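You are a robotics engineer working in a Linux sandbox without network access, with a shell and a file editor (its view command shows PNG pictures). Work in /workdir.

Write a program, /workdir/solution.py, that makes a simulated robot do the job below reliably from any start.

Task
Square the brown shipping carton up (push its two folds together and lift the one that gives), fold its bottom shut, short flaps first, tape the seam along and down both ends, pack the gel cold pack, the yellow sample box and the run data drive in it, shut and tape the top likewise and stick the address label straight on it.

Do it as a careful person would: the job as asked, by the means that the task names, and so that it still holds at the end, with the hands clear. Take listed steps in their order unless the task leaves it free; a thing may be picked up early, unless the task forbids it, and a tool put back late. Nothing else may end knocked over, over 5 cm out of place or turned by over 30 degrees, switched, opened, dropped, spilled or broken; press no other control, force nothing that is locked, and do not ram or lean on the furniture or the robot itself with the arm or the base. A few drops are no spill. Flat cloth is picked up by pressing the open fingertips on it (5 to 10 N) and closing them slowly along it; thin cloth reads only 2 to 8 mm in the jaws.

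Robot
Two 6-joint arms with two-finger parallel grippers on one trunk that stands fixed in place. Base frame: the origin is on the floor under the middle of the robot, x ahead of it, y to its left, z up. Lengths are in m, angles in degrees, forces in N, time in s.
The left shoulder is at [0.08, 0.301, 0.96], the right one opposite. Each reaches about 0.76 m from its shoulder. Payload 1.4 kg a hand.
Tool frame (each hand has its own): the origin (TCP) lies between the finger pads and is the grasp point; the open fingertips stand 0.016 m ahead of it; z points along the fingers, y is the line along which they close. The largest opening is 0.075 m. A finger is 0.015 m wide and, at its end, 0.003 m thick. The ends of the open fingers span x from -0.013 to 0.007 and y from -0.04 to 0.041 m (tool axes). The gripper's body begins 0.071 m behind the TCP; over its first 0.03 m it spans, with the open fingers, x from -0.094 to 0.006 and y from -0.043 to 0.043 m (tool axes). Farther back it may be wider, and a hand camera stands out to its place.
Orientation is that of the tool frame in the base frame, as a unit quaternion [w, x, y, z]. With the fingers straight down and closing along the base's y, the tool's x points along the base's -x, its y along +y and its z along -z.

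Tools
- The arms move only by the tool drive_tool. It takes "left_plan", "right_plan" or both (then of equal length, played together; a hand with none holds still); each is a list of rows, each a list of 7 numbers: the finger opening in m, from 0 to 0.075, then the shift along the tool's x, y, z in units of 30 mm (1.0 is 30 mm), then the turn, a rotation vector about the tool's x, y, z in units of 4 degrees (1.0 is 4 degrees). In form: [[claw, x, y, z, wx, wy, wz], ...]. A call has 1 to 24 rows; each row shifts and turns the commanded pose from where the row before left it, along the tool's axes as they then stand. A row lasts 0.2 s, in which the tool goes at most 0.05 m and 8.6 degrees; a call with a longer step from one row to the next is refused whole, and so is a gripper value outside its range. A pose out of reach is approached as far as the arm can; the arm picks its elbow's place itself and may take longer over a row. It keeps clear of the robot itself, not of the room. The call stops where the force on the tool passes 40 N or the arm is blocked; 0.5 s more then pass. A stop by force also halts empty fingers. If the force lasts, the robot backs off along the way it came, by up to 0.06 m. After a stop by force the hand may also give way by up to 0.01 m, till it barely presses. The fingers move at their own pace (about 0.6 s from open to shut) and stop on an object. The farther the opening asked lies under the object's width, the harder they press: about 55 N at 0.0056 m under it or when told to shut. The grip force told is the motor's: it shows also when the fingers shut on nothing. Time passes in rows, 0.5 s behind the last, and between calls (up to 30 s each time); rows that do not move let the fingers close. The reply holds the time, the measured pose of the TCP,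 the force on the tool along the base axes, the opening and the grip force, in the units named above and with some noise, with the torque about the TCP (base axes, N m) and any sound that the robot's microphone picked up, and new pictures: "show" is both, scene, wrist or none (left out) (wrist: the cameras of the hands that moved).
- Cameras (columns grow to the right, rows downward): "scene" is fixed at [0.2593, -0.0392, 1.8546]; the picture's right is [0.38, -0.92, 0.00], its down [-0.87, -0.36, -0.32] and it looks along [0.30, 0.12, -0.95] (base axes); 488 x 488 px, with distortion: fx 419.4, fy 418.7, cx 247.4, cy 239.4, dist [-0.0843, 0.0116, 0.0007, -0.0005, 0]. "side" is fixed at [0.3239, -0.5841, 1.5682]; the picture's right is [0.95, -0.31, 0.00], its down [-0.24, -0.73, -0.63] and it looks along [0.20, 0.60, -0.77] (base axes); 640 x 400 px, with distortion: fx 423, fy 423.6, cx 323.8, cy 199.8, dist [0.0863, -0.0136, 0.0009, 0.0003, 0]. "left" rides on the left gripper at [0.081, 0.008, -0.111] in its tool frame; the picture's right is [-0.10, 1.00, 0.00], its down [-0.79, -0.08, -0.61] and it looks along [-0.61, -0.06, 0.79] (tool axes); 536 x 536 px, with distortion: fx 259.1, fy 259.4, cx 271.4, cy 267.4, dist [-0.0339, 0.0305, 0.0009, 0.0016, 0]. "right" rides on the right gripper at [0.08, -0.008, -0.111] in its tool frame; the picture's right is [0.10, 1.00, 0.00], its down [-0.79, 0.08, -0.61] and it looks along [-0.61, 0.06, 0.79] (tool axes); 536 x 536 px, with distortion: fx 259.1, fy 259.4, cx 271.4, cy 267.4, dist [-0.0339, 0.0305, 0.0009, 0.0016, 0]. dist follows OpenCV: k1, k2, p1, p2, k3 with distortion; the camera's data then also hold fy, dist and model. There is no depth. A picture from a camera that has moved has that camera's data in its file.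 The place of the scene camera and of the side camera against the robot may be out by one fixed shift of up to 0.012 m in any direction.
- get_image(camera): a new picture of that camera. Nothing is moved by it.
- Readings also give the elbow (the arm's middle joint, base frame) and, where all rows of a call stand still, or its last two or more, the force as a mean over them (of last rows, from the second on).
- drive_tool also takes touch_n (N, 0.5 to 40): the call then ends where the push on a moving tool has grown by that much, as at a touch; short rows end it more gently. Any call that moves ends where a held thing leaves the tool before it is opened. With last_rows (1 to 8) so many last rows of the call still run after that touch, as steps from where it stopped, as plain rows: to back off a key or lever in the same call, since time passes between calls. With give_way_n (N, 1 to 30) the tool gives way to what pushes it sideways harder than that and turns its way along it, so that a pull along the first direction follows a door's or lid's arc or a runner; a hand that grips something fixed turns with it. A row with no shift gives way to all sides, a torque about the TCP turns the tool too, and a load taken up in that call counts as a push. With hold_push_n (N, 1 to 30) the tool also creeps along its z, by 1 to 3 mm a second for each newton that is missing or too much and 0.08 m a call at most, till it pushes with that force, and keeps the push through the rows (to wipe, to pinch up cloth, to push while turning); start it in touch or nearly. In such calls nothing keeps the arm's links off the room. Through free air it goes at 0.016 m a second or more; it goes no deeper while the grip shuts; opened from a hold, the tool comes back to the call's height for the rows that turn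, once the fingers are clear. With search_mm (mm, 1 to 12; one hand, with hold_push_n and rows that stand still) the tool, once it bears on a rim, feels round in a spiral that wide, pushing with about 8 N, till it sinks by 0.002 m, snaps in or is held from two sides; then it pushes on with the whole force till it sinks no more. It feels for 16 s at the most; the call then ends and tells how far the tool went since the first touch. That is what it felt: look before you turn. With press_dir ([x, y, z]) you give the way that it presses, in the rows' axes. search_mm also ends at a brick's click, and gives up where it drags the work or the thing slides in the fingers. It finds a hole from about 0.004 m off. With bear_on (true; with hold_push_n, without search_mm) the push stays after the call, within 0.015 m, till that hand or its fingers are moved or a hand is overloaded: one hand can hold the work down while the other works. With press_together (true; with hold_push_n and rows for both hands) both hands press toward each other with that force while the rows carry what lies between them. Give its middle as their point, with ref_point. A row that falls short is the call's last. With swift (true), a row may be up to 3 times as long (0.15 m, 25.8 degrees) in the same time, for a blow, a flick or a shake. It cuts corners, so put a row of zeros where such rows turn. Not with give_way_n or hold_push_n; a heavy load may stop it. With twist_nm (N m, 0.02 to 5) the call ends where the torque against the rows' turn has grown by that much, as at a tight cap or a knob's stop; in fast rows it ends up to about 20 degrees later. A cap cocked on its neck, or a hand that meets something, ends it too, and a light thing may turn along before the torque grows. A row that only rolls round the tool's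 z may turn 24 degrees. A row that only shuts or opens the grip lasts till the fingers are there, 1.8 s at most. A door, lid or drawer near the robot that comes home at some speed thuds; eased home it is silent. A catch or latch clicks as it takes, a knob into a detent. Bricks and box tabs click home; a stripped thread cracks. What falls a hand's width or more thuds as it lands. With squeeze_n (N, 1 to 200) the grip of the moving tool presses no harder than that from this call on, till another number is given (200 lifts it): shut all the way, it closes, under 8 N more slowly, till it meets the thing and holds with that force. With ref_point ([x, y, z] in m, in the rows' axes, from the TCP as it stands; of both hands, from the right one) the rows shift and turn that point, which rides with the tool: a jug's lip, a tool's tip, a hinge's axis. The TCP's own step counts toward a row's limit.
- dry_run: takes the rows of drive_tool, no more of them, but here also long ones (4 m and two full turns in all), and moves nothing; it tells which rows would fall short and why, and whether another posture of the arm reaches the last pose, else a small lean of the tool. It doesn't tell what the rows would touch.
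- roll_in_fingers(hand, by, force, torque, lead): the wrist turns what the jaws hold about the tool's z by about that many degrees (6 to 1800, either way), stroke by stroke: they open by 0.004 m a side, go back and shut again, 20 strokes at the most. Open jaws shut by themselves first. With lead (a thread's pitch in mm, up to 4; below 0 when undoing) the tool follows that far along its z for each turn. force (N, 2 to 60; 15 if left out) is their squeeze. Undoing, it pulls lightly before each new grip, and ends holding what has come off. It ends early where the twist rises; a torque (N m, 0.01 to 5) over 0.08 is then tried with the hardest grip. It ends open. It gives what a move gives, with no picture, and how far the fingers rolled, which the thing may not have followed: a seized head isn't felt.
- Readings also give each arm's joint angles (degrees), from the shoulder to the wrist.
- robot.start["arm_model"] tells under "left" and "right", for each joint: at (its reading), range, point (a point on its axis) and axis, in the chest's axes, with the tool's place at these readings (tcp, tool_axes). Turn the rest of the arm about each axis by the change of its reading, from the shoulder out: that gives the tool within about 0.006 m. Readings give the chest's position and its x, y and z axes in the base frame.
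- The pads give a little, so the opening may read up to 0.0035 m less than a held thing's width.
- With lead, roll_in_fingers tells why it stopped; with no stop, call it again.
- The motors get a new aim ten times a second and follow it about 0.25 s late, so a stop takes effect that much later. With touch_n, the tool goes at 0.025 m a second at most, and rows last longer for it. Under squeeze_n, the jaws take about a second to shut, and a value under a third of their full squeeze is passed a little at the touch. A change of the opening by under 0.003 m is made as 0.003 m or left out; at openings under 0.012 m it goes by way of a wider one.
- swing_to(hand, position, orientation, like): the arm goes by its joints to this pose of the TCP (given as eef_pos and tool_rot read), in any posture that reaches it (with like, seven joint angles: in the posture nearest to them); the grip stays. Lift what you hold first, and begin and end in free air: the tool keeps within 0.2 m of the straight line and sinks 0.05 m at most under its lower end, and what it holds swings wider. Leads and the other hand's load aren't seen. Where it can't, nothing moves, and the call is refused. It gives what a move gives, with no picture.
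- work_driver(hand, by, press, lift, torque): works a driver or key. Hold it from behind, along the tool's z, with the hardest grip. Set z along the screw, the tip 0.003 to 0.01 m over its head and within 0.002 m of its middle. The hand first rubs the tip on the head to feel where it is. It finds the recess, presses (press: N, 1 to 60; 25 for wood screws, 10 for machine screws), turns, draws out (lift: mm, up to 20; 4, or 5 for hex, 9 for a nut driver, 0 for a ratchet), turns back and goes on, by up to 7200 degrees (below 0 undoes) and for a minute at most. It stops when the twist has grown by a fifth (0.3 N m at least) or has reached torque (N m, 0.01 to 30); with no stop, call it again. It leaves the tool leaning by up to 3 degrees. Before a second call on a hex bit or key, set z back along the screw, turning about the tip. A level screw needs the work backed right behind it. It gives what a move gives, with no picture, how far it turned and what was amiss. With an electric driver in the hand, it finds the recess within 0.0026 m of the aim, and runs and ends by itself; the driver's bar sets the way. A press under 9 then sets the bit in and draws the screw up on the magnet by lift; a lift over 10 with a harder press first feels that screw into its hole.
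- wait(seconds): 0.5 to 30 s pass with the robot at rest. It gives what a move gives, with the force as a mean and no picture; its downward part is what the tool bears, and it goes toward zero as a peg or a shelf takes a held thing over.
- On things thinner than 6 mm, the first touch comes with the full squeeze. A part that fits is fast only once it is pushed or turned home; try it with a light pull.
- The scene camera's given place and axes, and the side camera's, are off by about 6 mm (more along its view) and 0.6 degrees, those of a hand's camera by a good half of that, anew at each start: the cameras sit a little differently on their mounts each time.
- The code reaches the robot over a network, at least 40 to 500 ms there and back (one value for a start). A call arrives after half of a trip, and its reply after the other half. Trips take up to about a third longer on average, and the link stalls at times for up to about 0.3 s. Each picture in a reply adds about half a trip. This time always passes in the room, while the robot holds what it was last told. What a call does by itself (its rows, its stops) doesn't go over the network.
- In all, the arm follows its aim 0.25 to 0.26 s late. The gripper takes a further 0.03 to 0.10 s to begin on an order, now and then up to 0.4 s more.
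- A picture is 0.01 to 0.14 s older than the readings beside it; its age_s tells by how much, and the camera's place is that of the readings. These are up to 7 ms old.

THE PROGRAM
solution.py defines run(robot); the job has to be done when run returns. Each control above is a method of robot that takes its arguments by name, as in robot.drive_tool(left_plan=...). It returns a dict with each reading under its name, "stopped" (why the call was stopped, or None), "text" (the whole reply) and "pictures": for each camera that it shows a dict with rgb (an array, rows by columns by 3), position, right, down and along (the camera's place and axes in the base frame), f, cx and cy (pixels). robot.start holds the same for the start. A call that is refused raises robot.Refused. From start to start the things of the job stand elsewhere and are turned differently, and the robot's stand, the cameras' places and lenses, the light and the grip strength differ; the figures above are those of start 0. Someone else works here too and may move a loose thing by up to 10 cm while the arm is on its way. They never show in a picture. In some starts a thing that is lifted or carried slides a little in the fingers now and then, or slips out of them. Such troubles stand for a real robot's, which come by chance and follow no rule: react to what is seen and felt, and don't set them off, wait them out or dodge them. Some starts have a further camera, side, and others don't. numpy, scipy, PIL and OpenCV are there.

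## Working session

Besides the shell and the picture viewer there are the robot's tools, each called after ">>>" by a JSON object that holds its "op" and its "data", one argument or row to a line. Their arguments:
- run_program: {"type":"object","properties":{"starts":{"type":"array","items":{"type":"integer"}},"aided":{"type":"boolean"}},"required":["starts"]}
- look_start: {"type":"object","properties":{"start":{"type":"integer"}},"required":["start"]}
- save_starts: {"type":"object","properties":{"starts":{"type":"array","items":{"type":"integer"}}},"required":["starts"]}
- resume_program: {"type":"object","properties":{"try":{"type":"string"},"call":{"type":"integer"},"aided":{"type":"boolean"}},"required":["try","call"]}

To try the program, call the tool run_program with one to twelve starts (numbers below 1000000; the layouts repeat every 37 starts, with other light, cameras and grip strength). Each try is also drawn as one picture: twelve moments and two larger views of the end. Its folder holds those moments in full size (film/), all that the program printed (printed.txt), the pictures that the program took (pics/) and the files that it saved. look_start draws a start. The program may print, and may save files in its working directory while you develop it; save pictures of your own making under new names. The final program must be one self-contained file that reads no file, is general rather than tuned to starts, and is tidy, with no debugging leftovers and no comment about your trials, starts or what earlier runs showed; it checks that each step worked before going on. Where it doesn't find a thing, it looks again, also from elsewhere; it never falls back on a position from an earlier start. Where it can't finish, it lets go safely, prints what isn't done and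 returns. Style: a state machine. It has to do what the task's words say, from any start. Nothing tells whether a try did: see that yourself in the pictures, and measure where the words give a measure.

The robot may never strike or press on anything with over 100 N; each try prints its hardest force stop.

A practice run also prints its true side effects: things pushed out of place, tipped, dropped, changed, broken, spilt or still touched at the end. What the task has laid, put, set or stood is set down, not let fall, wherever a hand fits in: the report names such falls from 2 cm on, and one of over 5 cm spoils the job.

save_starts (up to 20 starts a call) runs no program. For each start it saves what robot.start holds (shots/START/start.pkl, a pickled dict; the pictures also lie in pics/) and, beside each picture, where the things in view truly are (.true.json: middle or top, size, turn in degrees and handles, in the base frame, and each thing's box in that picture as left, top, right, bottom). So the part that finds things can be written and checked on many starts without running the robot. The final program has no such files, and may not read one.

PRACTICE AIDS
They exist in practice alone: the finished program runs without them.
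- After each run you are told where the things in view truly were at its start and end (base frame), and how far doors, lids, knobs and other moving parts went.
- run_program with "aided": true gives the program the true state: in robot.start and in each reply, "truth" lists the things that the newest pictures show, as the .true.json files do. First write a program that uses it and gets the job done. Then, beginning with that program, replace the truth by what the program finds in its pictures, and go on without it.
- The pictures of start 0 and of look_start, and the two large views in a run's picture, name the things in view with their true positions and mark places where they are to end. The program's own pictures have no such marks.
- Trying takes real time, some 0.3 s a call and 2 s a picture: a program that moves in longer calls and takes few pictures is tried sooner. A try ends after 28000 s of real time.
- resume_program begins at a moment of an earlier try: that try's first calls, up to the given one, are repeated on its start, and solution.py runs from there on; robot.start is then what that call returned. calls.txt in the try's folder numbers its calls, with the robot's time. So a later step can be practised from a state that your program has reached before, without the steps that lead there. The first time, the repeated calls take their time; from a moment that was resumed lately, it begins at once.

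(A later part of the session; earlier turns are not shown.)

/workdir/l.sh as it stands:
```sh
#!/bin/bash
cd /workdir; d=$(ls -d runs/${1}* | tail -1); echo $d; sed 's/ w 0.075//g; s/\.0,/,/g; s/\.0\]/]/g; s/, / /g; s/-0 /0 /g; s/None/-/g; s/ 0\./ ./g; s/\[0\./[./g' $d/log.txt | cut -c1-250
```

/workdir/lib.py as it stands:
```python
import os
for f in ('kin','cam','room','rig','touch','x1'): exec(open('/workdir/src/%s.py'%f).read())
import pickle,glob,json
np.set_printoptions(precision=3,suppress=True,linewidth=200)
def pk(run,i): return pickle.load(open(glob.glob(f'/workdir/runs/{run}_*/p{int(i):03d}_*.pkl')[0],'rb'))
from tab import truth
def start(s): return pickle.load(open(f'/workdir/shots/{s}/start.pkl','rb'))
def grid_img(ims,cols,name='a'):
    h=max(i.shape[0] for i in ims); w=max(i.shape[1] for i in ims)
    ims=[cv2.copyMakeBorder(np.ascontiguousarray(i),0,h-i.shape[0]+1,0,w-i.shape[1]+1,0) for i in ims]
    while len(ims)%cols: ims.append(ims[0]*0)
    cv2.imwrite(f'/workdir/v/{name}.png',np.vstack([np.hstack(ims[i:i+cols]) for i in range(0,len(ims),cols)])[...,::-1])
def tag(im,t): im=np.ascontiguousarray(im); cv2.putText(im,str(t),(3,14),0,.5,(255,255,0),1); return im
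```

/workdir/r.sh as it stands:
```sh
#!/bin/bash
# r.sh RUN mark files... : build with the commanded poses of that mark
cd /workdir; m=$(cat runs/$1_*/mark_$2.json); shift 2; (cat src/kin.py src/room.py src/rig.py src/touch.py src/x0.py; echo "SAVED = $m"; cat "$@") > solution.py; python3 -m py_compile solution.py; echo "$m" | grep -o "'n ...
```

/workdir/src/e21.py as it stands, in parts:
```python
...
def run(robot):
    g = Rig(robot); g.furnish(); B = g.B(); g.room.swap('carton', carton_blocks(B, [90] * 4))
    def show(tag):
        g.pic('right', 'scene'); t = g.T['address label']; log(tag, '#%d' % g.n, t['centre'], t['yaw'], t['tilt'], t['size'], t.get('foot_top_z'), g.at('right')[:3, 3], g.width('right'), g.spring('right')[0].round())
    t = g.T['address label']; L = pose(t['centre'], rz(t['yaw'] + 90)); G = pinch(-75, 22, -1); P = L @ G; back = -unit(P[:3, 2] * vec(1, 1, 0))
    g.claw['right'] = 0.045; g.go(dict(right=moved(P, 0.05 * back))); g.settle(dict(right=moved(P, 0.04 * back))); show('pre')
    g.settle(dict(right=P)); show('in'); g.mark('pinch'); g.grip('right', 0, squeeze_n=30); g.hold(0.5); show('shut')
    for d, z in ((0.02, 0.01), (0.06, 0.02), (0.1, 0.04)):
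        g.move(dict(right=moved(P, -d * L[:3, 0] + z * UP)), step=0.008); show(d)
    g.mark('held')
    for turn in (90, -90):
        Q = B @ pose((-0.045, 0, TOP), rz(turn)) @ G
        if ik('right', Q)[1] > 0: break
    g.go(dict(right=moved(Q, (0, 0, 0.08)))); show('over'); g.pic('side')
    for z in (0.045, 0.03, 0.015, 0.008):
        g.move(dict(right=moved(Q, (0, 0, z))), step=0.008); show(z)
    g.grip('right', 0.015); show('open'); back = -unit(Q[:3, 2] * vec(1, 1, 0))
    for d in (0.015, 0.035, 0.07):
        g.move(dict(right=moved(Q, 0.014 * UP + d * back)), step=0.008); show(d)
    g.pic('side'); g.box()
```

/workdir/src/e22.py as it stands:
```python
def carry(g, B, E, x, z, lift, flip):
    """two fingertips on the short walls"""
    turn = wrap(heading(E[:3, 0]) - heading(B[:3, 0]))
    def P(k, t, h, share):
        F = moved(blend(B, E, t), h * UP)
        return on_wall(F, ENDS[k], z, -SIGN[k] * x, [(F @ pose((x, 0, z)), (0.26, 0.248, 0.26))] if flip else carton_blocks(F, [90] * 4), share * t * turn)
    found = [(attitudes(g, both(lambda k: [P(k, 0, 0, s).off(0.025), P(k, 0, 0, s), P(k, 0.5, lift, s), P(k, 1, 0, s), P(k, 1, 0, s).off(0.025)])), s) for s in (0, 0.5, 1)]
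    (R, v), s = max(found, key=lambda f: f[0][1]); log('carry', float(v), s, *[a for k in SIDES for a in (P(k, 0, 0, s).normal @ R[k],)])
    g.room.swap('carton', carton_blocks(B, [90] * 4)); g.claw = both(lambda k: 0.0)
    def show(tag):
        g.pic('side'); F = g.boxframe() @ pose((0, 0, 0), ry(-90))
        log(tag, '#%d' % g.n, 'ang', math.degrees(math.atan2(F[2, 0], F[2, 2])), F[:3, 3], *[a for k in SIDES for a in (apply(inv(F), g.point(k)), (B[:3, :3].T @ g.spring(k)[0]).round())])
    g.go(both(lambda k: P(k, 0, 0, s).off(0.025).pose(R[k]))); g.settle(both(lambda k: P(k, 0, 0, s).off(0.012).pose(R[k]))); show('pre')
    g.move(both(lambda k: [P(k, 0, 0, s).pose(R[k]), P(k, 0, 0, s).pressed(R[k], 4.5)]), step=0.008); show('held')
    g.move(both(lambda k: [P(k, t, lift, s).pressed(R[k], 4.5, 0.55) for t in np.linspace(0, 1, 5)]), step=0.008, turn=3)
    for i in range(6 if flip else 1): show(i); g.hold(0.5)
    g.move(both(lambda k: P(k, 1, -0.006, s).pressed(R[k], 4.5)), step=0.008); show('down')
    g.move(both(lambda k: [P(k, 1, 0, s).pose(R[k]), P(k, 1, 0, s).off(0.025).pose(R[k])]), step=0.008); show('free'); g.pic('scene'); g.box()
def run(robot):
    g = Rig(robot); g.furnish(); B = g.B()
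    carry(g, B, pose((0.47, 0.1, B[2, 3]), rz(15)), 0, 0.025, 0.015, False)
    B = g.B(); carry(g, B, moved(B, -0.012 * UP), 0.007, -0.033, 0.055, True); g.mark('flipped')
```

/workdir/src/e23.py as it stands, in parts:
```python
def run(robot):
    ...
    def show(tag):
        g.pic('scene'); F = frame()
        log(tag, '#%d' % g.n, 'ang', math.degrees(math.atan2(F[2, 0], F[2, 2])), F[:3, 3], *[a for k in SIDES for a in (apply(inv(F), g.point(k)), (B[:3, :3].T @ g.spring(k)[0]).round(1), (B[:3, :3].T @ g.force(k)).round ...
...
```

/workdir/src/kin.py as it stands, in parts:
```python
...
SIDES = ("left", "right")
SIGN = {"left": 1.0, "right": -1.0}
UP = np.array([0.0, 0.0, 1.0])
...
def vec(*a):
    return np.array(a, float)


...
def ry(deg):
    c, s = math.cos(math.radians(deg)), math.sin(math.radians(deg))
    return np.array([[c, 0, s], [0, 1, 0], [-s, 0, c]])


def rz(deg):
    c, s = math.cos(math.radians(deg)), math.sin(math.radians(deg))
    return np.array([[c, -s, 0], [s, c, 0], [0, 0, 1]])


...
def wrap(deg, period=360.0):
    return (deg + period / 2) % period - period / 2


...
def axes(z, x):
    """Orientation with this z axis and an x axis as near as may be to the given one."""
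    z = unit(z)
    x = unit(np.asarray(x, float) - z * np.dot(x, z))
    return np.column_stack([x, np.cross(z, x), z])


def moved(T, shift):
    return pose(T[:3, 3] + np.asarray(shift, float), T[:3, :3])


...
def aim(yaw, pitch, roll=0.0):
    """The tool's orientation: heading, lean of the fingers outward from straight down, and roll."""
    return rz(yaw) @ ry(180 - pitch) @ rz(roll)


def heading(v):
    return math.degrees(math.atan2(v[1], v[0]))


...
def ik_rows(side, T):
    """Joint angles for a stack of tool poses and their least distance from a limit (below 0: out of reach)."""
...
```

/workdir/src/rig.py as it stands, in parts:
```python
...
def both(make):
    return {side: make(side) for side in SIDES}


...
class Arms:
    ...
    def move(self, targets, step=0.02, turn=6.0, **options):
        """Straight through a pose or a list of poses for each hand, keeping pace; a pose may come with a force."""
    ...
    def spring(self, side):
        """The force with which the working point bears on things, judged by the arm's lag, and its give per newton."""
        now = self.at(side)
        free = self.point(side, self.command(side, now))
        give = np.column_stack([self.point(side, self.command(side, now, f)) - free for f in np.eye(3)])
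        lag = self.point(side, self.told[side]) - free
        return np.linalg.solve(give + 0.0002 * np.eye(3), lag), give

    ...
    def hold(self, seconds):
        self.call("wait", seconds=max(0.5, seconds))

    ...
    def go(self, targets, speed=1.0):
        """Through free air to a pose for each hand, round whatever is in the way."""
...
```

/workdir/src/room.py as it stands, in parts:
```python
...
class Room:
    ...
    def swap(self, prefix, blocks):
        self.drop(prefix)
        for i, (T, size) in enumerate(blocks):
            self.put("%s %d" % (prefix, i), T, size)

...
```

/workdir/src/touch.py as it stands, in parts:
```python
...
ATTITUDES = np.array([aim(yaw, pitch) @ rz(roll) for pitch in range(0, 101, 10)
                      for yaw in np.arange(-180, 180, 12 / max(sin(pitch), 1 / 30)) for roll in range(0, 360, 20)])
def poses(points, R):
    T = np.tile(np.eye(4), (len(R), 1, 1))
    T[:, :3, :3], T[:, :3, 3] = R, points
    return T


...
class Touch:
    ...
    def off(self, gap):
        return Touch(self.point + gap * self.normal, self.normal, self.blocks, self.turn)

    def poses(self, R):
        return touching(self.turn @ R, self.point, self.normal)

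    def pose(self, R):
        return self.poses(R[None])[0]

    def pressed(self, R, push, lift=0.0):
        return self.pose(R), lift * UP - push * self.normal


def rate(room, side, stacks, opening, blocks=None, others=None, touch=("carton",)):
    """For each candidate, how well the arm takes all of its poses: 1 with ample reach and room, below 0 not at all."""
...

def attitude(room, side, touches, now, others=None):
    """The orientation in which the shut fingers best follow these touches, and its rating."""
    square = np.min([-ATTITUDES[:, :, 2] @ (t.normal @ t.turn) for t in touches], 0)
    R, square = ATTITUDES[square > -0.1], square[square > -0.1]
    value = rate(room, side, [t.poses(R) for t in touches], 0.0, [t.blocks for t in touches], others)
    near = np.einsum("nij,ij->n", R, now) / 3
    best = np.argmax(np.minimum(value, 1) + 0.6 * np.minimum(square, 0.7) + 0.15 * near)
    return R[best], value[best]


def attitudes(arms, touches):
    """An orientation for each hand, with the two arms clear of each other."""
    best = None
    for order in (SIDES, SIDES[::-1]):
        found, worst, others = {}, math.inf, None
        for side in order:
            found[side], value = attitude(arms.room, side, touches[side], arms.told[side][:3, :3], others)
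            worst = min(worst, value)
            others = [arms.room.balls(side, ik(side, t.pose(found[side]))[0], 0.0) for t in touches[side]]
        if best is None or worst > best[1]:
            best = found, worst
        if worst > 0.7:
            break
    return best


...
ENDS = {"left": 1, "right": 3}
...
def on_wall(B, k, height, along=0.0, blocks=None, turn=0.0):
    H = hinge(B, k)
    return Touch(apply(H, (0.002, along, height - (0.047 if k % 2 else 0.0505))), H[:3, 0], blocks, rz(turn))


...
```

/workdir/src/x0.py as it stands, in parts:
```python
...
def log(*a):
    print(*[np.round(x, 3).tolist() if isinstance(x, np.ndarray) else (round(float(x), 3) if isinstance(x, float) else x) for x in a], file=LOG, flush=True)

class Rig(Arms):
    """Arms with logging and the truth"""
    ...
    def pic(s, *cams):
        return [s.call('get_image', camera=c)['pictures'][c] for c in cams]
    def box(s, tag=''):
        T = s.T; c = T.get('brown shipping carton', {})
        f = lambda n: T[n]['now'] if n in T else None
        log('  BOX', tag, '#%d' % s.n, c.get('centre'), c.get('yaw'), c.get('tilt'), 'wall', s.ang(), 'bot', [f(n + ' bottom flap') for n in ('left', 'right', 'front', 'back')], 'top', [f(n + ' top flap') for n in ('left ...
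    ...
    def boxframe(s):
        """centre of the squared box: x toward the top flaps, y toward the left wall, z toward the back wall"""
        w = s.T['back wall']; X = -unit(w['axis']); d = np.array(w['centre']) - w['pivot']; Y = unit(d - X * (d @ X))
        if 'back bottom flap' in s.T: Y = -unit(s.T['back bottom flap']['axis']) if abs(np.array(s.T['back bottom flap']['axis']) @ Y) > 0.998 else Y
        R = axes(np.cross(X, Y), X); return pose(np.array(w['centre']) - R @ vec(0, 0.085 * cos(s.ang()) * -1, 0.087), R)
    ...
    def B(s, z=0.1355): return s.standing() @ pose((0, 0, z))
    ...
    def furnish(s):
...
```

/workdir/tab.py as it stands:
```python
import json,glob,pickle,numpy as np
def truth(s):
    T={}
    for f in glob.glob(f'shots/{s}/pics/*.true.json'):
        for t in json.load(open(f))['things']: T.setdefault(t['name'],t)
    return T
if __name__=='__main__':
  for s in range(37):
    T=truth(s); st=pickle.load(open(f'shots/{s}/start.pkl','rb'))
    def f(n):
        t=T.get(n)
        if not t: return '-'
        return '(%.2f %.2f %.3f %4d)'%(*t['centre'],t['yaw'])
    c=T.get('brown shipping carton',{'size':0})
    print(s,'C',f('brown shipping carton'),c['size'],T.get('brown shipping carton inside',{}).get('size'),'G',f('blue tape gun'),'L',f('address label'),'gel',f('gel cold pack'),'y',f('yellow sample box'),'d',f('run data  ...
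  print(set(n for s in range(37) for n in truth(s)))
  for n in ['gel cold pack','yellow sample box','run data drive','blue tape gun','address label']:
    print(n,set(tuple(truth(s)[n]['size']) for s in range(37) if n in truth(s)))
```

View /workdir/v/a.png

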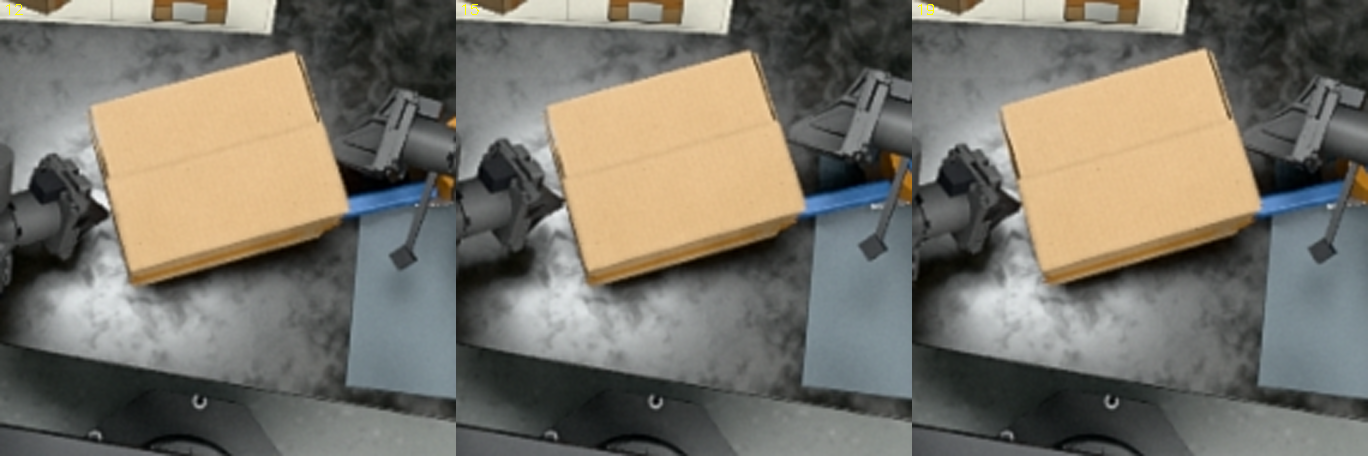

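```bash
cd /workdir && sed -n '/^def run/,$p' runs/030_start9/solution.py; ./l.sh 030 | head -30; ./l.sh 021 | cut -c1-130; ./l.sh 022 | cut -c1-130 | head -24
```

```text
def run(robot):
    g = Rig(robot); g.furnish(); c = g.T['brown shipping carton']; F = pose(vec(*c['centre'][:2], 0.74), rz(c['yaw'] + 90))
    g.claw = both(lambda k: 0.0); g.room.put('carton', F @ pose((0, -0.085, 0.005)), (0.27, 0.41, 0.01))
    def H(k, R, x, y, z, f=(0, 0, 0)): return Touch(apply(F, (x, y, 0.012 + z)), UP, F[:3, :3] @ vec(*f)).command(k, F[:3, :3] @ R)
    V = aim(0, 8)
    g.go(dict(left=H('left', aim(-40, 30), 0, 0.1, 0.05), right=H('right', V, -0.02, -0.2, 0.06)))
    g.line(dict(left=H('left', aim(-40, 30), 0, 0.1, 0, (0, 0, -25))), step=0.012)
    for p, roll in ((0, 0), (25, 0), (45, 0), (-20, 0), (20, 90), (35, 90), (50, 90), (35, -90), (30, 45), (50, 45), (50, 67)):
        R = aim(0, p, roll); g.go(dict(right=H('right', R, -0.02, -0.2, 0.04))); out = []
        for z, f in ((0.025, 0), (0, 7)):
            g.line(dict(right=H('right', R, -0.02, -0.2, z, (0, 0, -f))), step=0.015)
            for y in (-0.12, -0.28):
                g.line(dict(right=H('right', R, -0.02, y, z, (0, 0, -f))), step=0.015); out.append(np.r_[F[:3, :3].T @ g.force('right'), apply(inv(F), g.at('right')[:3, 3])[1]])
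        a, b, c, d = out; fy = ((a[1] - c[1]) + (d[1] - b[1])) / 2; N = (c[2] + d[2] - a[2] - b[2]) / 2; lag = ((a[3] - c[3]) + (d[3] - b[3])) / 2
        g.line(dict(right=H('right', R, -0.02, -0.24, 0.04))); log(p, roll, (-R[2]).round(2), 'fy %.1f N %.1f mu %.2f lag %.3f' % (fy, N, fy / N, lag))
runs/030_start9
0 0 [0 0 1] fy 4.9 N 8.0 mu .61 lag .033
25 0 [.42 0 .91] fy 3.9 N 5.5 mu .72 lag .032
45 0 [.71 0 .71] fy 1.0 N 3.3 mu .30 lag .002
-20 0 [-0.34 0 .94] fy 4.4 N 7.9 mu .55 lag .031
20 90 [0 -0.34 .94] fy 3.6 N 5.0 mu .71 lag .023
35 90 [0 -0.57 .82] fy 3.2 N 4.4 mu .74 lag .023
50 90 [0 -0.77 .64] fy .2 N 1.1 mu .19 lag .010
35 -90 [0 .57 .82] fy 2.7 N 4.0 mu .68 lag .021
30 45 [.35 -0.35 .87] fy 3.2 N 5.8 mu .55 lag .021
50 45 [.54 -0.54 .64] fy .1 N 1.2 mu .05 lag .004
50 67 [.3 -0.71 .64] fy 1.0 N 2.1 mu .47 lag .008
runs/021_start3
held #54 l [.45 .211 .842] F [-1 4 0] w .0 r [.472 -0.061 .845] F [-2 -4 1] w .0
  BOX  #55 [.498 .079 .742] -84.0 0 wall 89.9 bot [0 0 0 0] top [0 0 .3 0]
z #56 l [.444 .21 .852] F [0 3 -2] w .0 r [.469 -0.061 .854] F [0 -4 -2] w .0
  BOX  #57 [.489 .076 .749] -84.0 3 wall 90.9 bot [0 0 0 0] top [0 0 .3 0]
z #58 l [.445 .21 .873] F [-2 4 -2] w .0 r [.47 -0.061 .873] F [1 -5 -2] w .0
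  BOX  #59 [.479 .073 .765] -84.0 10 wall 93.2 bot [0 0 0 0] top [0 0 .3 0]
z #60 l [.444 .21 .892] F [0 4 -4] w .0 r [.471 -0.061 .894] F [0 -4 -3] w .0
  BOX  #61 [.467 .071 .783] -84.0 17 wall 93.7 bot [0 0 0 0] top [0 0 .3 0]
z #62 l [.445 .21 .913] F [-2 4 -2] w .0 r [.471 -0.061 .913] F [1 -4 -2] w .0
  BOX  #63 [.453 .069 .803] -85.0 26 wall 94.4 bot [0 0 0 0] top [0 0 .3 0]
z #64 l [.445 .209 .932] F [0 3 -4] w .0 r [.471 -0.061 .934] F [2 -4 -2] w .0
  BOX  #65 [.432 .066 .826] -86.0 38 wall 94.5 bot [0 0 0 0] top [0 0 .3 0]
z #66 l [.445 .209 .951] F [1 4 -3] w .0 r [.47 -0.061 .951] F [2 -4 -2] w .0
  BOX  #67 [.359 .065 .931] -90.0 108 wall 95.2 bot [0 0 0 0] top [0 0 .3 0]
MARK hang 68
runs/022_start3
[(- 67) (- 67) (- 67) (- 67) (- 83) (- 83) (- 83) (- 83) (- 83) (- 83) (- 83) (- 83) (- 83) (- 83)]
  BOX down #87 [.372 .062 .876] -90.0 90 wall 98.2 bot [0 0 0 0] top [0 0 .3 1.2]
  BOX free #89 [.371 .062 .876] -90.0 90 wall 97.8 bot [0 0 0 0] top [0 0 .3 1.2]
[[1 0 0 .458] [0 1 0 .063] [0 0 1 .74] [0 0 0 1]]
MARK stand 90
in #92 l [.463 .172 .948] F [3 9 7] w .0 r [.461 -0.038 .954] F [-3 -7 6] w .0
  BOX 90 #93 [.371 .052 .876] -90.0 90 wall 87.0 bot [22 69.3 0 -2] top [0 0 .3 1]
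  BOX free #96 [.368 .048 .876] -89.0 90 wall 86.9 bot [10.2 40.6 0 -1.5] top [0 0 .3 .4]
in #97 l [.465 .158 .937] F [0 6 13] w .0 r [.457 -0.026 .923] F [-2 -2 3] w .0
  BOX 120 #98 [.368 .032 .876] -89.0 90 wall 87.7 bot [25.6 104.5 0 -1.5] top [0 0 .3 1.9]
  BOX free #101 [.364 .021 .876] -88.0 90 wall 87.5 bot [11.7 60 0 -1.5] top [0 0 .3 1.2]
in #102 l [.459 .157 .903] F [0 2 3] w .0 r [.46 -0.028 .905] F [-1 2 3] w .0
  BOX 140 #103 [.364 -0.01 .876] -88.0 90 wall 86.8 bot [20.2 62.2 0 -1.5] top [0 0 0 1.2]
  BOX free #106 [.363 -0.01 .876] -87.0 90 wall 86.8 bot [11.7 52.6 0 -1.5] top [0 1.8 0 1.1]
  BOX later #108 [.363 -0.01 .876] -87.0 90 wall 86.8 bot [11.7 52.6 0 -1.5] top [0 1.8 0 1.1]
MARK short 109
```

```bash
cd /workdir && cat > src/e24.py <<'EOF'

def run(robot):
    g = Rig(robot); g.furnish(); g.pic('side', 'scene')
    frame = lambda: g.boxframe() @ pose((0, 0, 0), ry(-90))
    for tests in (((0.3, 0.7), (-0.3, 0.7)), ((0.3, 0.55), (-0.3, 0.55)), ((0.3, 0.4), (-0.3, 0.4)), ((0, 0.6), (0, 0.4)), ((0.55, 0.6), (-0.55, 0.6)), ((0.7, 0.1), (-0.65, 0.1))):
        F0 = frame(); B = pose(vec(*F0[:2, 3], 0.829), rz(heading(F0[:3, 1]) - 90))
        P = lambda k, h: on_wall(moved(B, h * UP), ENDS[k], 0.03, -SIGN[k] * 0.013, [(B, (0.3, 0.248, 0.18))])
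        R = {}
        for k, (x, y) in zip(SIDES, tests):
            n = P(k, 0).normal
            C = np.array([axes(n, UP) @ rz(a) @ axes((x, s * y, -math.sqrt(1 - x * x - y * y)), (1, 0, 0)).T for a in range(0, 360, 10) for s in (1, -1)])
            v = rate(g.room, k, [t.poses(C) for t in (P(k, 0).off(0.03), P(k, 0), P(k, 0.03))], 0, [P(k, 0).blocks] * 3); R[k] = C[np.argmax(np.minimum(v, 0.8) + 0.05 * np.einsum('nij,ij->n', C, g.told[k][:3, :3]))]
            if v.max() < 0.3: log('!!', k, x, y, v.max())
        g.room.swap('carton', P('left', 0).blocks); g.go(both(lambda k: P(k, 0).off(0.03).pose(R[k])))
        g.move(both(lambda k: [P(k, 0).pose(R[k]), P(k, 0).pressed(R[k], 7), P(k, 0.03).pressed(R[k], 7, 0.7)]), step=0.01); out = []
        for i in range(3):
            g.pic('scene'); out.append([round(1000 * (g.T[k + ' wall']['centre'][2] - 0.829)) for k in SIDES]); g.hold(1.5)
        log(tests, out, [(B[:3, :3].T @ g.spring(k)[0]).round(1).tolist() for k in SIDES])
        g.move(both(lambda k: [P(k, -0.003).pressed(R[k], 7), P(k, 0).pose(R[k]), P(k, 0).off(0.03).pose(R[k])]), step=0.01); g.pic('scene')
EOF
./r.sh 044 flipped src/x1.py src/e24.py && python3 mock.py 3
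```

```text
'n': 460
sim time 49
!! right 0 0.4 0.157
```

>>> {"op": "resume_program", "data": {
  "try": "044_start3",
  "call": 460,
  "aided": true
}}

```text
start 3: the program ran to its end; ended at 844 s after 64 calls; force stops 0; side effects: none; picture: runs/045_start3/film.png
truly, at the start (base frame, m): brown shipping carton middle [0.489, 0.168, 0.742], turned -91.0 degrees; gel cold pack middle [0.426, 0.609, 0.757], turned -134.0 degrees; brown shipping carton inside top [0.444, 0.168, 0.828], turned -91.0 degrees; yellow sample box middle [0.485, 0.538, 0.765], turned -137.0 degrees; run data drive middle [0.544, 0.467, 0.754], turned -141.0 degrees; address label middle [0.391, -0.358, 0.821], turned -88.0 degrees; brown shipping carton back bottom flap middle [0.392, -0.001, 0.752], turned to 0.0 degrees (shut 90.0, open 0.0); brown shipping carton right bottom flap middle [0.396, -0.036, 0.745], turned to -0.0 degrees (shut 90.0, open 0.0); brown shipping carton front bottom flap middle [0.395, 0.169, 0.742], turned to 0.0 degrees (shut 90.0, open 0.0); brown shipping carton back wall middle [0.486, -0.002, 0.752], turned to 178.0 degrees (shut 90.0, open 0.0); brown shipping carton left bottom flap middle [0.399, 0.204, 0.749], turned to 0.0 degrees (shut 90.0, open 0.0); blue tape gun middle [0.43, -0.203, 0.774], turned 12.0 degrees; brown shipping carton left wall middle [0.489, 0.203, 0.749], turned to 2.0 degrees (shut 90.0, open 0.0); brown shipping carton back top flap middle [0.58, -0.004, 0.752], turned to 0.0 degrees (shut 90.0, open 0.0); outgoing goods board middle [0.485, 0.538, 0.742], turned -140.0 degrees; brown shipping carton front top flap middle [0.583, 0.166, 0.742], turned to 0.0 degrees (shut 90.0, open 0.0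)
truly, at the end (base frame, m): brown shipping carton middle [0.433, 0.066, 0.742], turned -69.0 degrees; gel cold pack middle [0.426, 0.609, 0.757], turned -134.0 degrees; yellow sample box middle [0.485, 0.538, 0.765], turned -137.0 degrees; run data drive middle [0.544, 0.467, 0.754], turned -141.0 degrees; address label middle [0.391, -0.358, 0.821], turned -88.0 degrees; brown shipping carton left wall middle [0.391, 0.178, 0.829], turned to 87.8 degrees (shut 90.0, open 0.0); brown shipping carton right wall middle [0.477, -0.05, 0.829], turned to 87.8 degrees (shut 90.0, open 0.0); brown shipping carton left top flap middle [0.475, 0.209, 0.829], turned to 0.0 degrees (shut 90.0, open 0.0); brown shipping carton right top flap middle [0.561, -0.019, 0.828], turned to -0.0 degrees (shut 90.0, open 0.0); brown shipping carton left bottom flap middle [0.368, 0.123, 0.827], turned to 98.0 degrees (shut 90.0, open 0.0); brown shipping carton right bottom flap middle [0.418, -0.027, 0.83], turned to 89.7 degrees (shut 90.0, open 0.0); brown shipping carton back wall middle [0.435, 0.061, 0.915], turned to 92.2 degrees (shut 90.0, open 0.0); brown shipping carton back bottom flap middle [0.387, 0.043, 0.872], turned to 89.9 degrees (shut 90.0, open 0.0); brown shipping carton front bottom flap middle [0.385, 0.049, 0.785], turned to 90.0 degrees (shut 90.0, open 0.0); brown shipping carton back top flap middle [0.523, 0.094, 0.914], turned to 1.4 degrees (shut 90.0, open 0.0); blue tape gun middle [0.546, -0.23, 0.774], turned -69.0 degrees
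truly, parts that move: brown shipping carton back bottom flap turns from 90 (shut) to 0 (open) degrees: 0 at the start, 0 to 90.2 on the way, 89.9 at the end; brown shipping carton right bottom flap turns from 90 (shut) to 0 (open) degrees: -0 at the start, -0 to 89.7 on the way, 89.7 at the end; brown shipping carton front bottom flap turns from 90 (shut) to 0 (open) degrees: 0 at the start, 0 to 90.3 on the way, 90 at the end; brown shipping carton back wall turns from 90 (shut) to 0 (open) degrees: 178 at the start, 92.2 to 178 on the way, 92.2 at the end; brown shipping carton left bottom flap turns from 90 (shut) to 0 (open) degrees: 0 at the start, 0 to 98.2 on the way, 98 at the end; brown shipping carton left wall turns from 90 (shut) to 0 (open) degrees: 2 at the start, 2 to 87.9 on the way, 87.8 at the end; brown shipping carton back top flap turns from 90 (shut) to 0 (open) degrees: 0 at the start, 0 to 1.4 on the way, 1.4 at the end; brown shipping carton front top flap turns from 90 (shut) to 0 (open) degrees: 0 at the start, 0 to 0.6 on the way, 0.5 at the end
```

```bash
cd /workdir && ./l.sh
```

```text
runs/045_start3
((0.3 .7) (-0.3 .7)) [[25 31] [25 31] [25 31]] [[-1.8 -2.8 4.3] [-0.3 5.2 1.4]]
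((0.3 .55) (-0.3 .55)) [[26 32] [26 32] [26 32]] [[-1 -3.5 3.2] [-0.5 5.3 1.2]]
((0.3 .4) (-0.3 .4)) [[0 1] [0 0] [0 0]] [[-0.6 -4.5 1.8] [-0.6 5.7 1.1]]
((0 .6) (0 .4)) [[0 6] [0 6] [0 6]] [[-1.1 -3.7 2.6] [-0.5 5.6 .7]]
((0.55 .6) (-0.55 .6)) [[30 25] [30 25] [30 25]] [[-1 -4 2.7] [-0.4 5.3 2.3]]
((0.7 .1) (-0.65 .1)) [[0 1] [0 1] [0 1]] [[-0.6 -4.8 1.8] [-0.6 5.6 .8]]
```

```bash
cd /workdir
python3 - <<'EOF'
s=open('/workdir/src/touch.py').read()
s=s.replace('''def attitude(room, side, touches, now, others=None):
    """The orientation in which the shut fingers best follow these touches, and its rating."""
    square = np.min([-ATTITUDES[:, :, 2] @ (t.normal @ t.turn) for t in touches], 0)
    R, square = ATTITUDES[square > -0.1], square[square > -0.1]
''','''def attitude(room, side, touches, now, others=None, pads=False):
    """The orientation in which the shut fingers best follow these touches, and its rating.

    The bare ends of the fingers glide on card. With pads, the hand leans so that the corner of a pad bears instead.
    """
    facing = np.array([-t.normal @ t.turn @ ATTITUDES for t in touches])
    usable = (facing[..., 2] > -0.1).all(0)
    if pads:
        lean = np.degrees(np.arctan2(np.abs(facing[..., 1]), facing[..., 2]))
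        usable = ((lean > 42) & (lean < 54) & (np.abs(facing[..., 0]) > 0.2)).all(0)
    R, square = ATTITUDES[usable], facing[:, usable, 2].min(0)
''').replace("def attitudes(arms, touches):","def attitudes(arms, touches, pads=False):").replace("arms.told[side][:3, :3], others)","arms.told[side][:3, :3], others, pads)")
open('/workdir/src/touch.py','w').write(s)
s=open('/workdir/src/e22.py').read()
s=s.replace(".off(0.025)])), s) for s in (0, 0.5, 1)]",".off(0.025)]), True), s) for s in (1,)]").replace("4.5","6.5").replace("g.pic('side'); F","g.pic('scene'); F").replace("g.pic('scene'); g.box()","g.pic('side'); g.box()").replace("0, 0.025, 0.015","0, 0.015, 0.015")
open('/workdir/src/e22.py','w').write(s)
EOF
./r.sh 040 parked src/x1.py src/e22.py && python3 mock.py 3 v | grep "carry"
```

```text
'n': 368
carry 1.376 1 [0.221, 0.667, -0.712] [-0.699, -0.506, -0.506]
carry 0.753 1 [0.221, 0.667, -0.712] [0.234, -0.729, -0.643]
```

>>> {"op": "resume_program", "data": {
  "try": "040_start3",
  "call": 368,
  "aided": true
}}

```text
start 3: the program ran to its end; ended at 663 s after 41 calls; force stops 0; side effects: none; picture: runs/046_start3/film.png
truly, at the start (base frame, m): brown shipping carton middle [0.489, 0.168, 0.742], turned -91.0 degrees; gel cold pack middle [0.426, 0.609, 0.757], turned -134.0 degrees; brown shipping carton inside top [0.444, 0.168, 0.828], turned -91.0 degrees; yellow sample box middle [0.485, 0.538, 0.765], turned -137.0 degrees; run data drive middle [0.544, 0.467, 0.754], turned -141.0 degrees; address label middle [0.391, -0.358, 0.821], turned -88.0 degrees; brown shipping carton back bottom flap middle [0.392, -0.001, 0.752], turned to 0.0 degrees (shut 90.0, open 0.0); brown shipping carton right bottom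 flap middle [0.396, -0.036, 0.745], turned to -0.0 degrees (shut 90.0, open 0.0); brown shipping carton front bottom flap middle [0.395, 0.169, 0.742], turned to 0.0 degrees (shut 90.0, open 0.0); brown shipping carton back wall middle [0.486, -0.002, 0.752], turned to 178.0 degrees (shut 90.0, open 0.0); brown shipping carton left bottom flap middle [0.399, 0.204, 0.749], turned to 0.0 degrees (shut 90.0, open 0.0); blue tape gun middle [0.43, -0.203, 0.774], turned 12.0 degrees; brown shipping carton left wall middle [0.489, 0.203, 0.749], turned to 2.0 degrees (shut 90.0, open 0.0); brown shipping carton back top flap middle [0.58, -0.004, 0.752], turned to 0.0 degrees (shut 90.0, open 0.0); outgoing goods board middle [0.485, 0.538, 0.742], turned -140.0 degrees; brown shipping carton front top flap middle [0.583, 0.166, 0.742], turned to 0.0 degrees (shut 90.0, open 0.0)
truly, at the end (base frame, m): brown shipping carton middle [0.494, 0.109, 0.792], turned -78.0 degrees; gel cold pack middle [0.426, 0.609, 0.757], turned -134.0 degrees; brown shipping carton inside top [0.409, 0.091, 0.748], turned -78.0 degrees; yellow sample box middle [0.485, 0.538, 0.765], turned -137.0 degrees; run data drive middle [0.544, 0.467, 0.754], turned -141.0 degrees; address label middle [0.391, -0.358, 0.821], turned -88.0 degrees; brown shipping carton left top flap middle [0.385, 0.207, 0.882], turned to 0.0 degrees (shut 90.0, open 0.0); brown shipping carton left wall middle [0.385, 0.207, 0.792], turned to 87.8 degrees (shut 90.0, open 0.0); brown shipping carton right top flap middle [0.435, -0.031, 0.882], turned to 0.0 degrees (shut 90.0, open 0.0); brown shipping carton right wall middle [0.435, -0.031, 0.792], turned to 87.8 degrees (shut 90.0, open 0.0); brown shipping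 carton left bottom flap middle [0.395, 0.165, 0.75], turned to 95.2 degrees (shut 90.0, open 0.0); brown shipping carton right bottom flap middle [0.424, 0.011, 0.746], turned to 90.0 degrees (shut 90.0, open 0.0); brown shipping carton front top flap middle [0.493, 0.109, 0.886], turned to 1.1 degrees (shut 90.0, open 0.0); brown shipping carton front bottom flap middle [0.452, 0.1, 0.742], turned to 90.3 degrees (shut 90.0, open 0.0); brown shipping carton back bottom flap middle [0.368, 0.076, 0.742], turned to 90.2 degrees (shut 90.0, open 0.0); brown shipping carton back top flap middle [0.326, 0.067, 0.886], turned to 0.9 degrees (shut 90.0, open 0.0)
truly, parts that move: brown shipping carton back bottom flap turns from 90 (shut) to 0 (open) degrees: 0 at the start, 0 to 90.3 on the way, 90.2 at the end; brown shipping carton right bottom flap turns from 90 (shut) to 0 (open) degrees: -0 at the start, -0 to 91 on the way, 90 at the end; brown shipping carton front bottom flap turns from 90 (shut) to 0 (open) degrees: 0 at the start, 0 to 90.4 on the way, 90.3 at the end; brown shipping carton back wall turns from 90 (shut) to 0 (open) degrees: 178 at the start, 92.2 to 178 on the way, 92.2 at the end; brown shipping carton left bottom flap turns from 90 (shut) to 0 (open) degrees: 0 at the start, 0 to 100.1 on the way, 95.2 at the end; brown shipping carton left wall turns from 90 (shut) to 0 (open) degrees: 2 at the start, 2 to 87.8 on the way, 87.8 at the end; brown shipping carton back top flap turns from 90 (shut) to 0 (open) degrees: 0 at the start, 0 to 1.2 on the way, 0.9 at the end; brown shipping carton front top flap turns from 90 (shut) to 0 (open) degrees: 0 at the start, 0 to 1.3 on the way, 1.1 at the end
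```

```bash
cd /workdir && ./l.sh
```

```text
runs/046_start3
carry 1.376 1 [.221 .667 -0.712] [-0.699 -0.506 -0.506]
pre #375 ang -0.0 [.499 .091 .876] [-0.004 .142 .006] [-1 2 2] [.005 -0.139 .017] [0 0 -0]
held #377 ang -0.0 [.495 .095 .877] [-0.003 .122 .009] [-1 -3 3] [.004 -0.129 .021] [-1 6 -1]
0 #379 ang -2.608 [.464 .101 .898] [-0.001 .125 .003] [-3 -4 3] [.006 -0.127 .017] [1 5 -0]
down #382 ang -0.321 [.466 .102 .879] [.001 .125 .002] [-3 -5 0] [.004 -0.126 .015] [1 4 -1]
free #384 ang -0.0 [.464 .103 .876] [0 .149 .008] [0 0 -0] [.01 -0.157 .021] [-1 0 -0]
  BOX  #385 [.381 .081 .876] -74.0 90 wall 87.8 bot [100.1 90.8 90.3 90.2] top [0 0 1.1 1.1]
carry 1.737 1 [-0.22 .655 -0.723] [-0.315 -0.646 -0.695]
pre #388 ang -0.0 [.464 .103 .876] [.011 .142 -0.034] [0 0 -0] [.017 -0.137 -0.031] [0 0 -0]
held #390 ang -0.0 [.464 .106 .876] [.008 .125 -0.034] [0 -5 1] [.012 -0.127 -0.033] [0 6 0]
0 #392 ang 138.617 [.448 .098 .844] [.014 .125 -0.054] [-1 -5 1] [.002 -0.126 -0.05] [0 6 -0]
1 #394 ang 138.617 [.448 .098 .844] [.014 .125 -0.054] [-1 -5 1] [.002 -0.126 -0.05] [0 6 -0]
2 #396 ang 138.617 [.448 .098 .844] [.014 .125 -0.054] [-1 -5 1] [.002 -0.126 -0.05] [0 6 -0]
3 #398 ang 138.617 [.448 .098 .844] [.014 .125 -0.054] [-1 -5 1] [.002 -0.126 -0.05] [0 6 -0]
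4 #400 ang 138.617 [.448 .098 .843] [.015 .125 -0.055] [-1 -5 1] [.002 -0.126 -0.051] [0 6 -0]
5 #402 ang 138.617 [.448 .098 .843] [.015 .125 -0.055] [-1 -5 1] [.002 -0.126 -0.051] [0 6 -0]
down #405 ang 139.412 [.443 .095 .836] [-0.018 .127 -0.051] [-2 -6 -7] [-0.042 -0.124 -0.049] [-3 5 -1]
free #407 ang 180.0 [.41 .088 .792] [-0.058 .158 -0.041] [0 -1 -1] [-0.081 -0.145 -0.04] [0 0 -0]
  BOX  #408 [.494 .109 .792] -78.0 90 wall 87.8 bot [95.2 90 90.3 90.2] top [0 0 1.1 .9]
MARK flipped 409
```

```bash
cd /workdir
cat > /tmp/s4.py <<'EOF'
exec(open('/workdir/lib.py').read())
for s in range(37):
    T=truth(s); o=[]
    for n in ('gel cold pack','yellow sample box','run data drive'):
        if n not in T: o.append('-'); continue
        t=T[n]; c=np.array(t['centre']); h=heading(c-vec(.06,.3,0)); y=h+wrap(t['yaw']-h,180)
        opts=[(p,r) for p in (0,10,-10,20,-20,30,40,50,60) for r in (0,180)]
        R=np.array([aim(y,p,r) for p,r in opts]); m=np.minimum(ik_rows('left',poses(c+vec(0,0,.01),R))[1],ik_rows('left',poses(c+vec(0,0,.07),R))[1])
        o.append('%.2f %3d %s'%(np.hypot(c[0]-.06,c[1]-.3),y-h,opts[np.argmax(m>6)] if m.max()>6 else 'NO'))
    print(s,' | '.join(o))
EOF
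python3 /tmp/s4.py
```

```text
0 0.59   0 (30, 0) | 0.61 -13 (40, 0) | 0.65 -24 (50, 0)
1 0.38  -1 (0, 0) | 0.38   8 (0, 0) | 0.40  17 (0, 0)
2 0.49  -1 (10, 0) | 0.51 -14 (10, 0) | 0.54 -27 (20, 0)
3 0.48   5 (10, 0) | 0.49  13 (10, 0) | 0.51  19 (10, 0)
4 0.46 -16 (0, 0) | 0.43  -7 (0, 0) | 0.43   0 (0, 0)
5 0.47  44 (0, 0) | 0.53  49 (20, 0) | 0.60  51 (50, 0)
6 0.47   4 (0, 0) | 0.48 -10 (10, 0) | 0.51 -23 (10, 0)
7 0.51 -74 (0, 180) | 0.42 -76 (0, 0) | 0.33 -77 (0, 0)
8 0.24   6 (0, 0) | 0.25 -18 (0, 0) | 0.30 -38 (0, 0)
9 0.46  37 (0, 0) | 0.42  22 (0, 0) | 0.40   5 (0, 0)
10 0.44 -25 (0, 0) | 0.40 -17 (0, 0) | 0.38  -8 (0, 0)
11 0.57 -82 NO | 0.48 -85 (0, 0) | 0.38 -89 (0, 0)
12 0.33 -88 (0, 0) | 0.42  89 (0, 0) | 0.51  86 (0, 0)
13 0.45  45 (0, 0) | 0.40  31 (0, 0) | 0.36  14 (0, 0)
14 0.46 -83 (0, 0) | 0.37 -87 (0, 0) | 0.27  89 (0, 0)
15 0.52 -12 (20, 0) | 0.49  -5 (10, 0) | 0.49   1 (10, 0)
16 0.53 -45 (20, 0) | 0.47 -43 (0, 0) | 0.40 -36 (0, 0)
17 0.33  89 (0, 0) | 0.42  86 (0, 0) | 0.52  84 (0, 180)
18 0.50  72 (0, 0) | 0.42  64 (0, 0) | 0.34  52 (0, 0)
19 0.42   0 (0, 0) | 0.44 -15 (0, 0) | 0.48 -30 (0, 0)
20 0.61 -75 NO | 0.52 -76 (0, 180) | 0.43 -78 (0, 0)
21 0.61  88 NO | 0.52  83 NO | 0.43  77 (0, 0)
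22 0.50 -83 (0, 0) | 0.41 -86 (0, 0) | 0.32 -90 (0, 0)
23 0.43 -30 (0, 0) | 0.38 -24 (0, 0) | 0.35 -14 (0, 0)
24 0.46  42 (0, 0) | 0.41  28 (0, 0) | 0.38  11 (0, 0)
25 0.35  59 (0, 0) | 0.43  63 (0, 0) | 0.51  65 (0, 180)
26 0.53 -87 NO | 0.43  88 (0, 0) | 0.34  83 (0, 0)
27 0.57 -19 (30, 0) | 0.53 -15 (20, 0) | 0.51  -9 (20, 0)
28 0.35  45 (0, 0) | 0.41  51 (0, 0) | 0.48  54 (0, 0)
29 0.41  -8 (0, 0) | 0.39   0 (0, 0) | 0.40   9 (0, 0)
30 0.39   9 (0, 0) | 0.39  -8 (0, 0) | 0.42 -24 (0, 0)
31 0.53 -40 (20, 0) | 0.47 -36 (0, 0) | 0.41 -30 (0, 0)
32 0.31 -86 (0, 0) | 0.40 -89 (0, 0) | 0.50  87 (0, 0)
33 0.31 -45 (0, 0) | 0.39 -56 (0, 0) | 0.47 -66 (0, 0)
34 0.48  66 (0, 0) | 0.40  55 (0, 0) | 0.33  41 (0, 0)
35 0.40  21 (0, 0) | 0.43  30 (0, 0) | 0.48  36 (10, 0)
36 0.51 -44 (10, 0) | 0.44 -41 (0, 0) | 0.39 -35 (0, 0)
```

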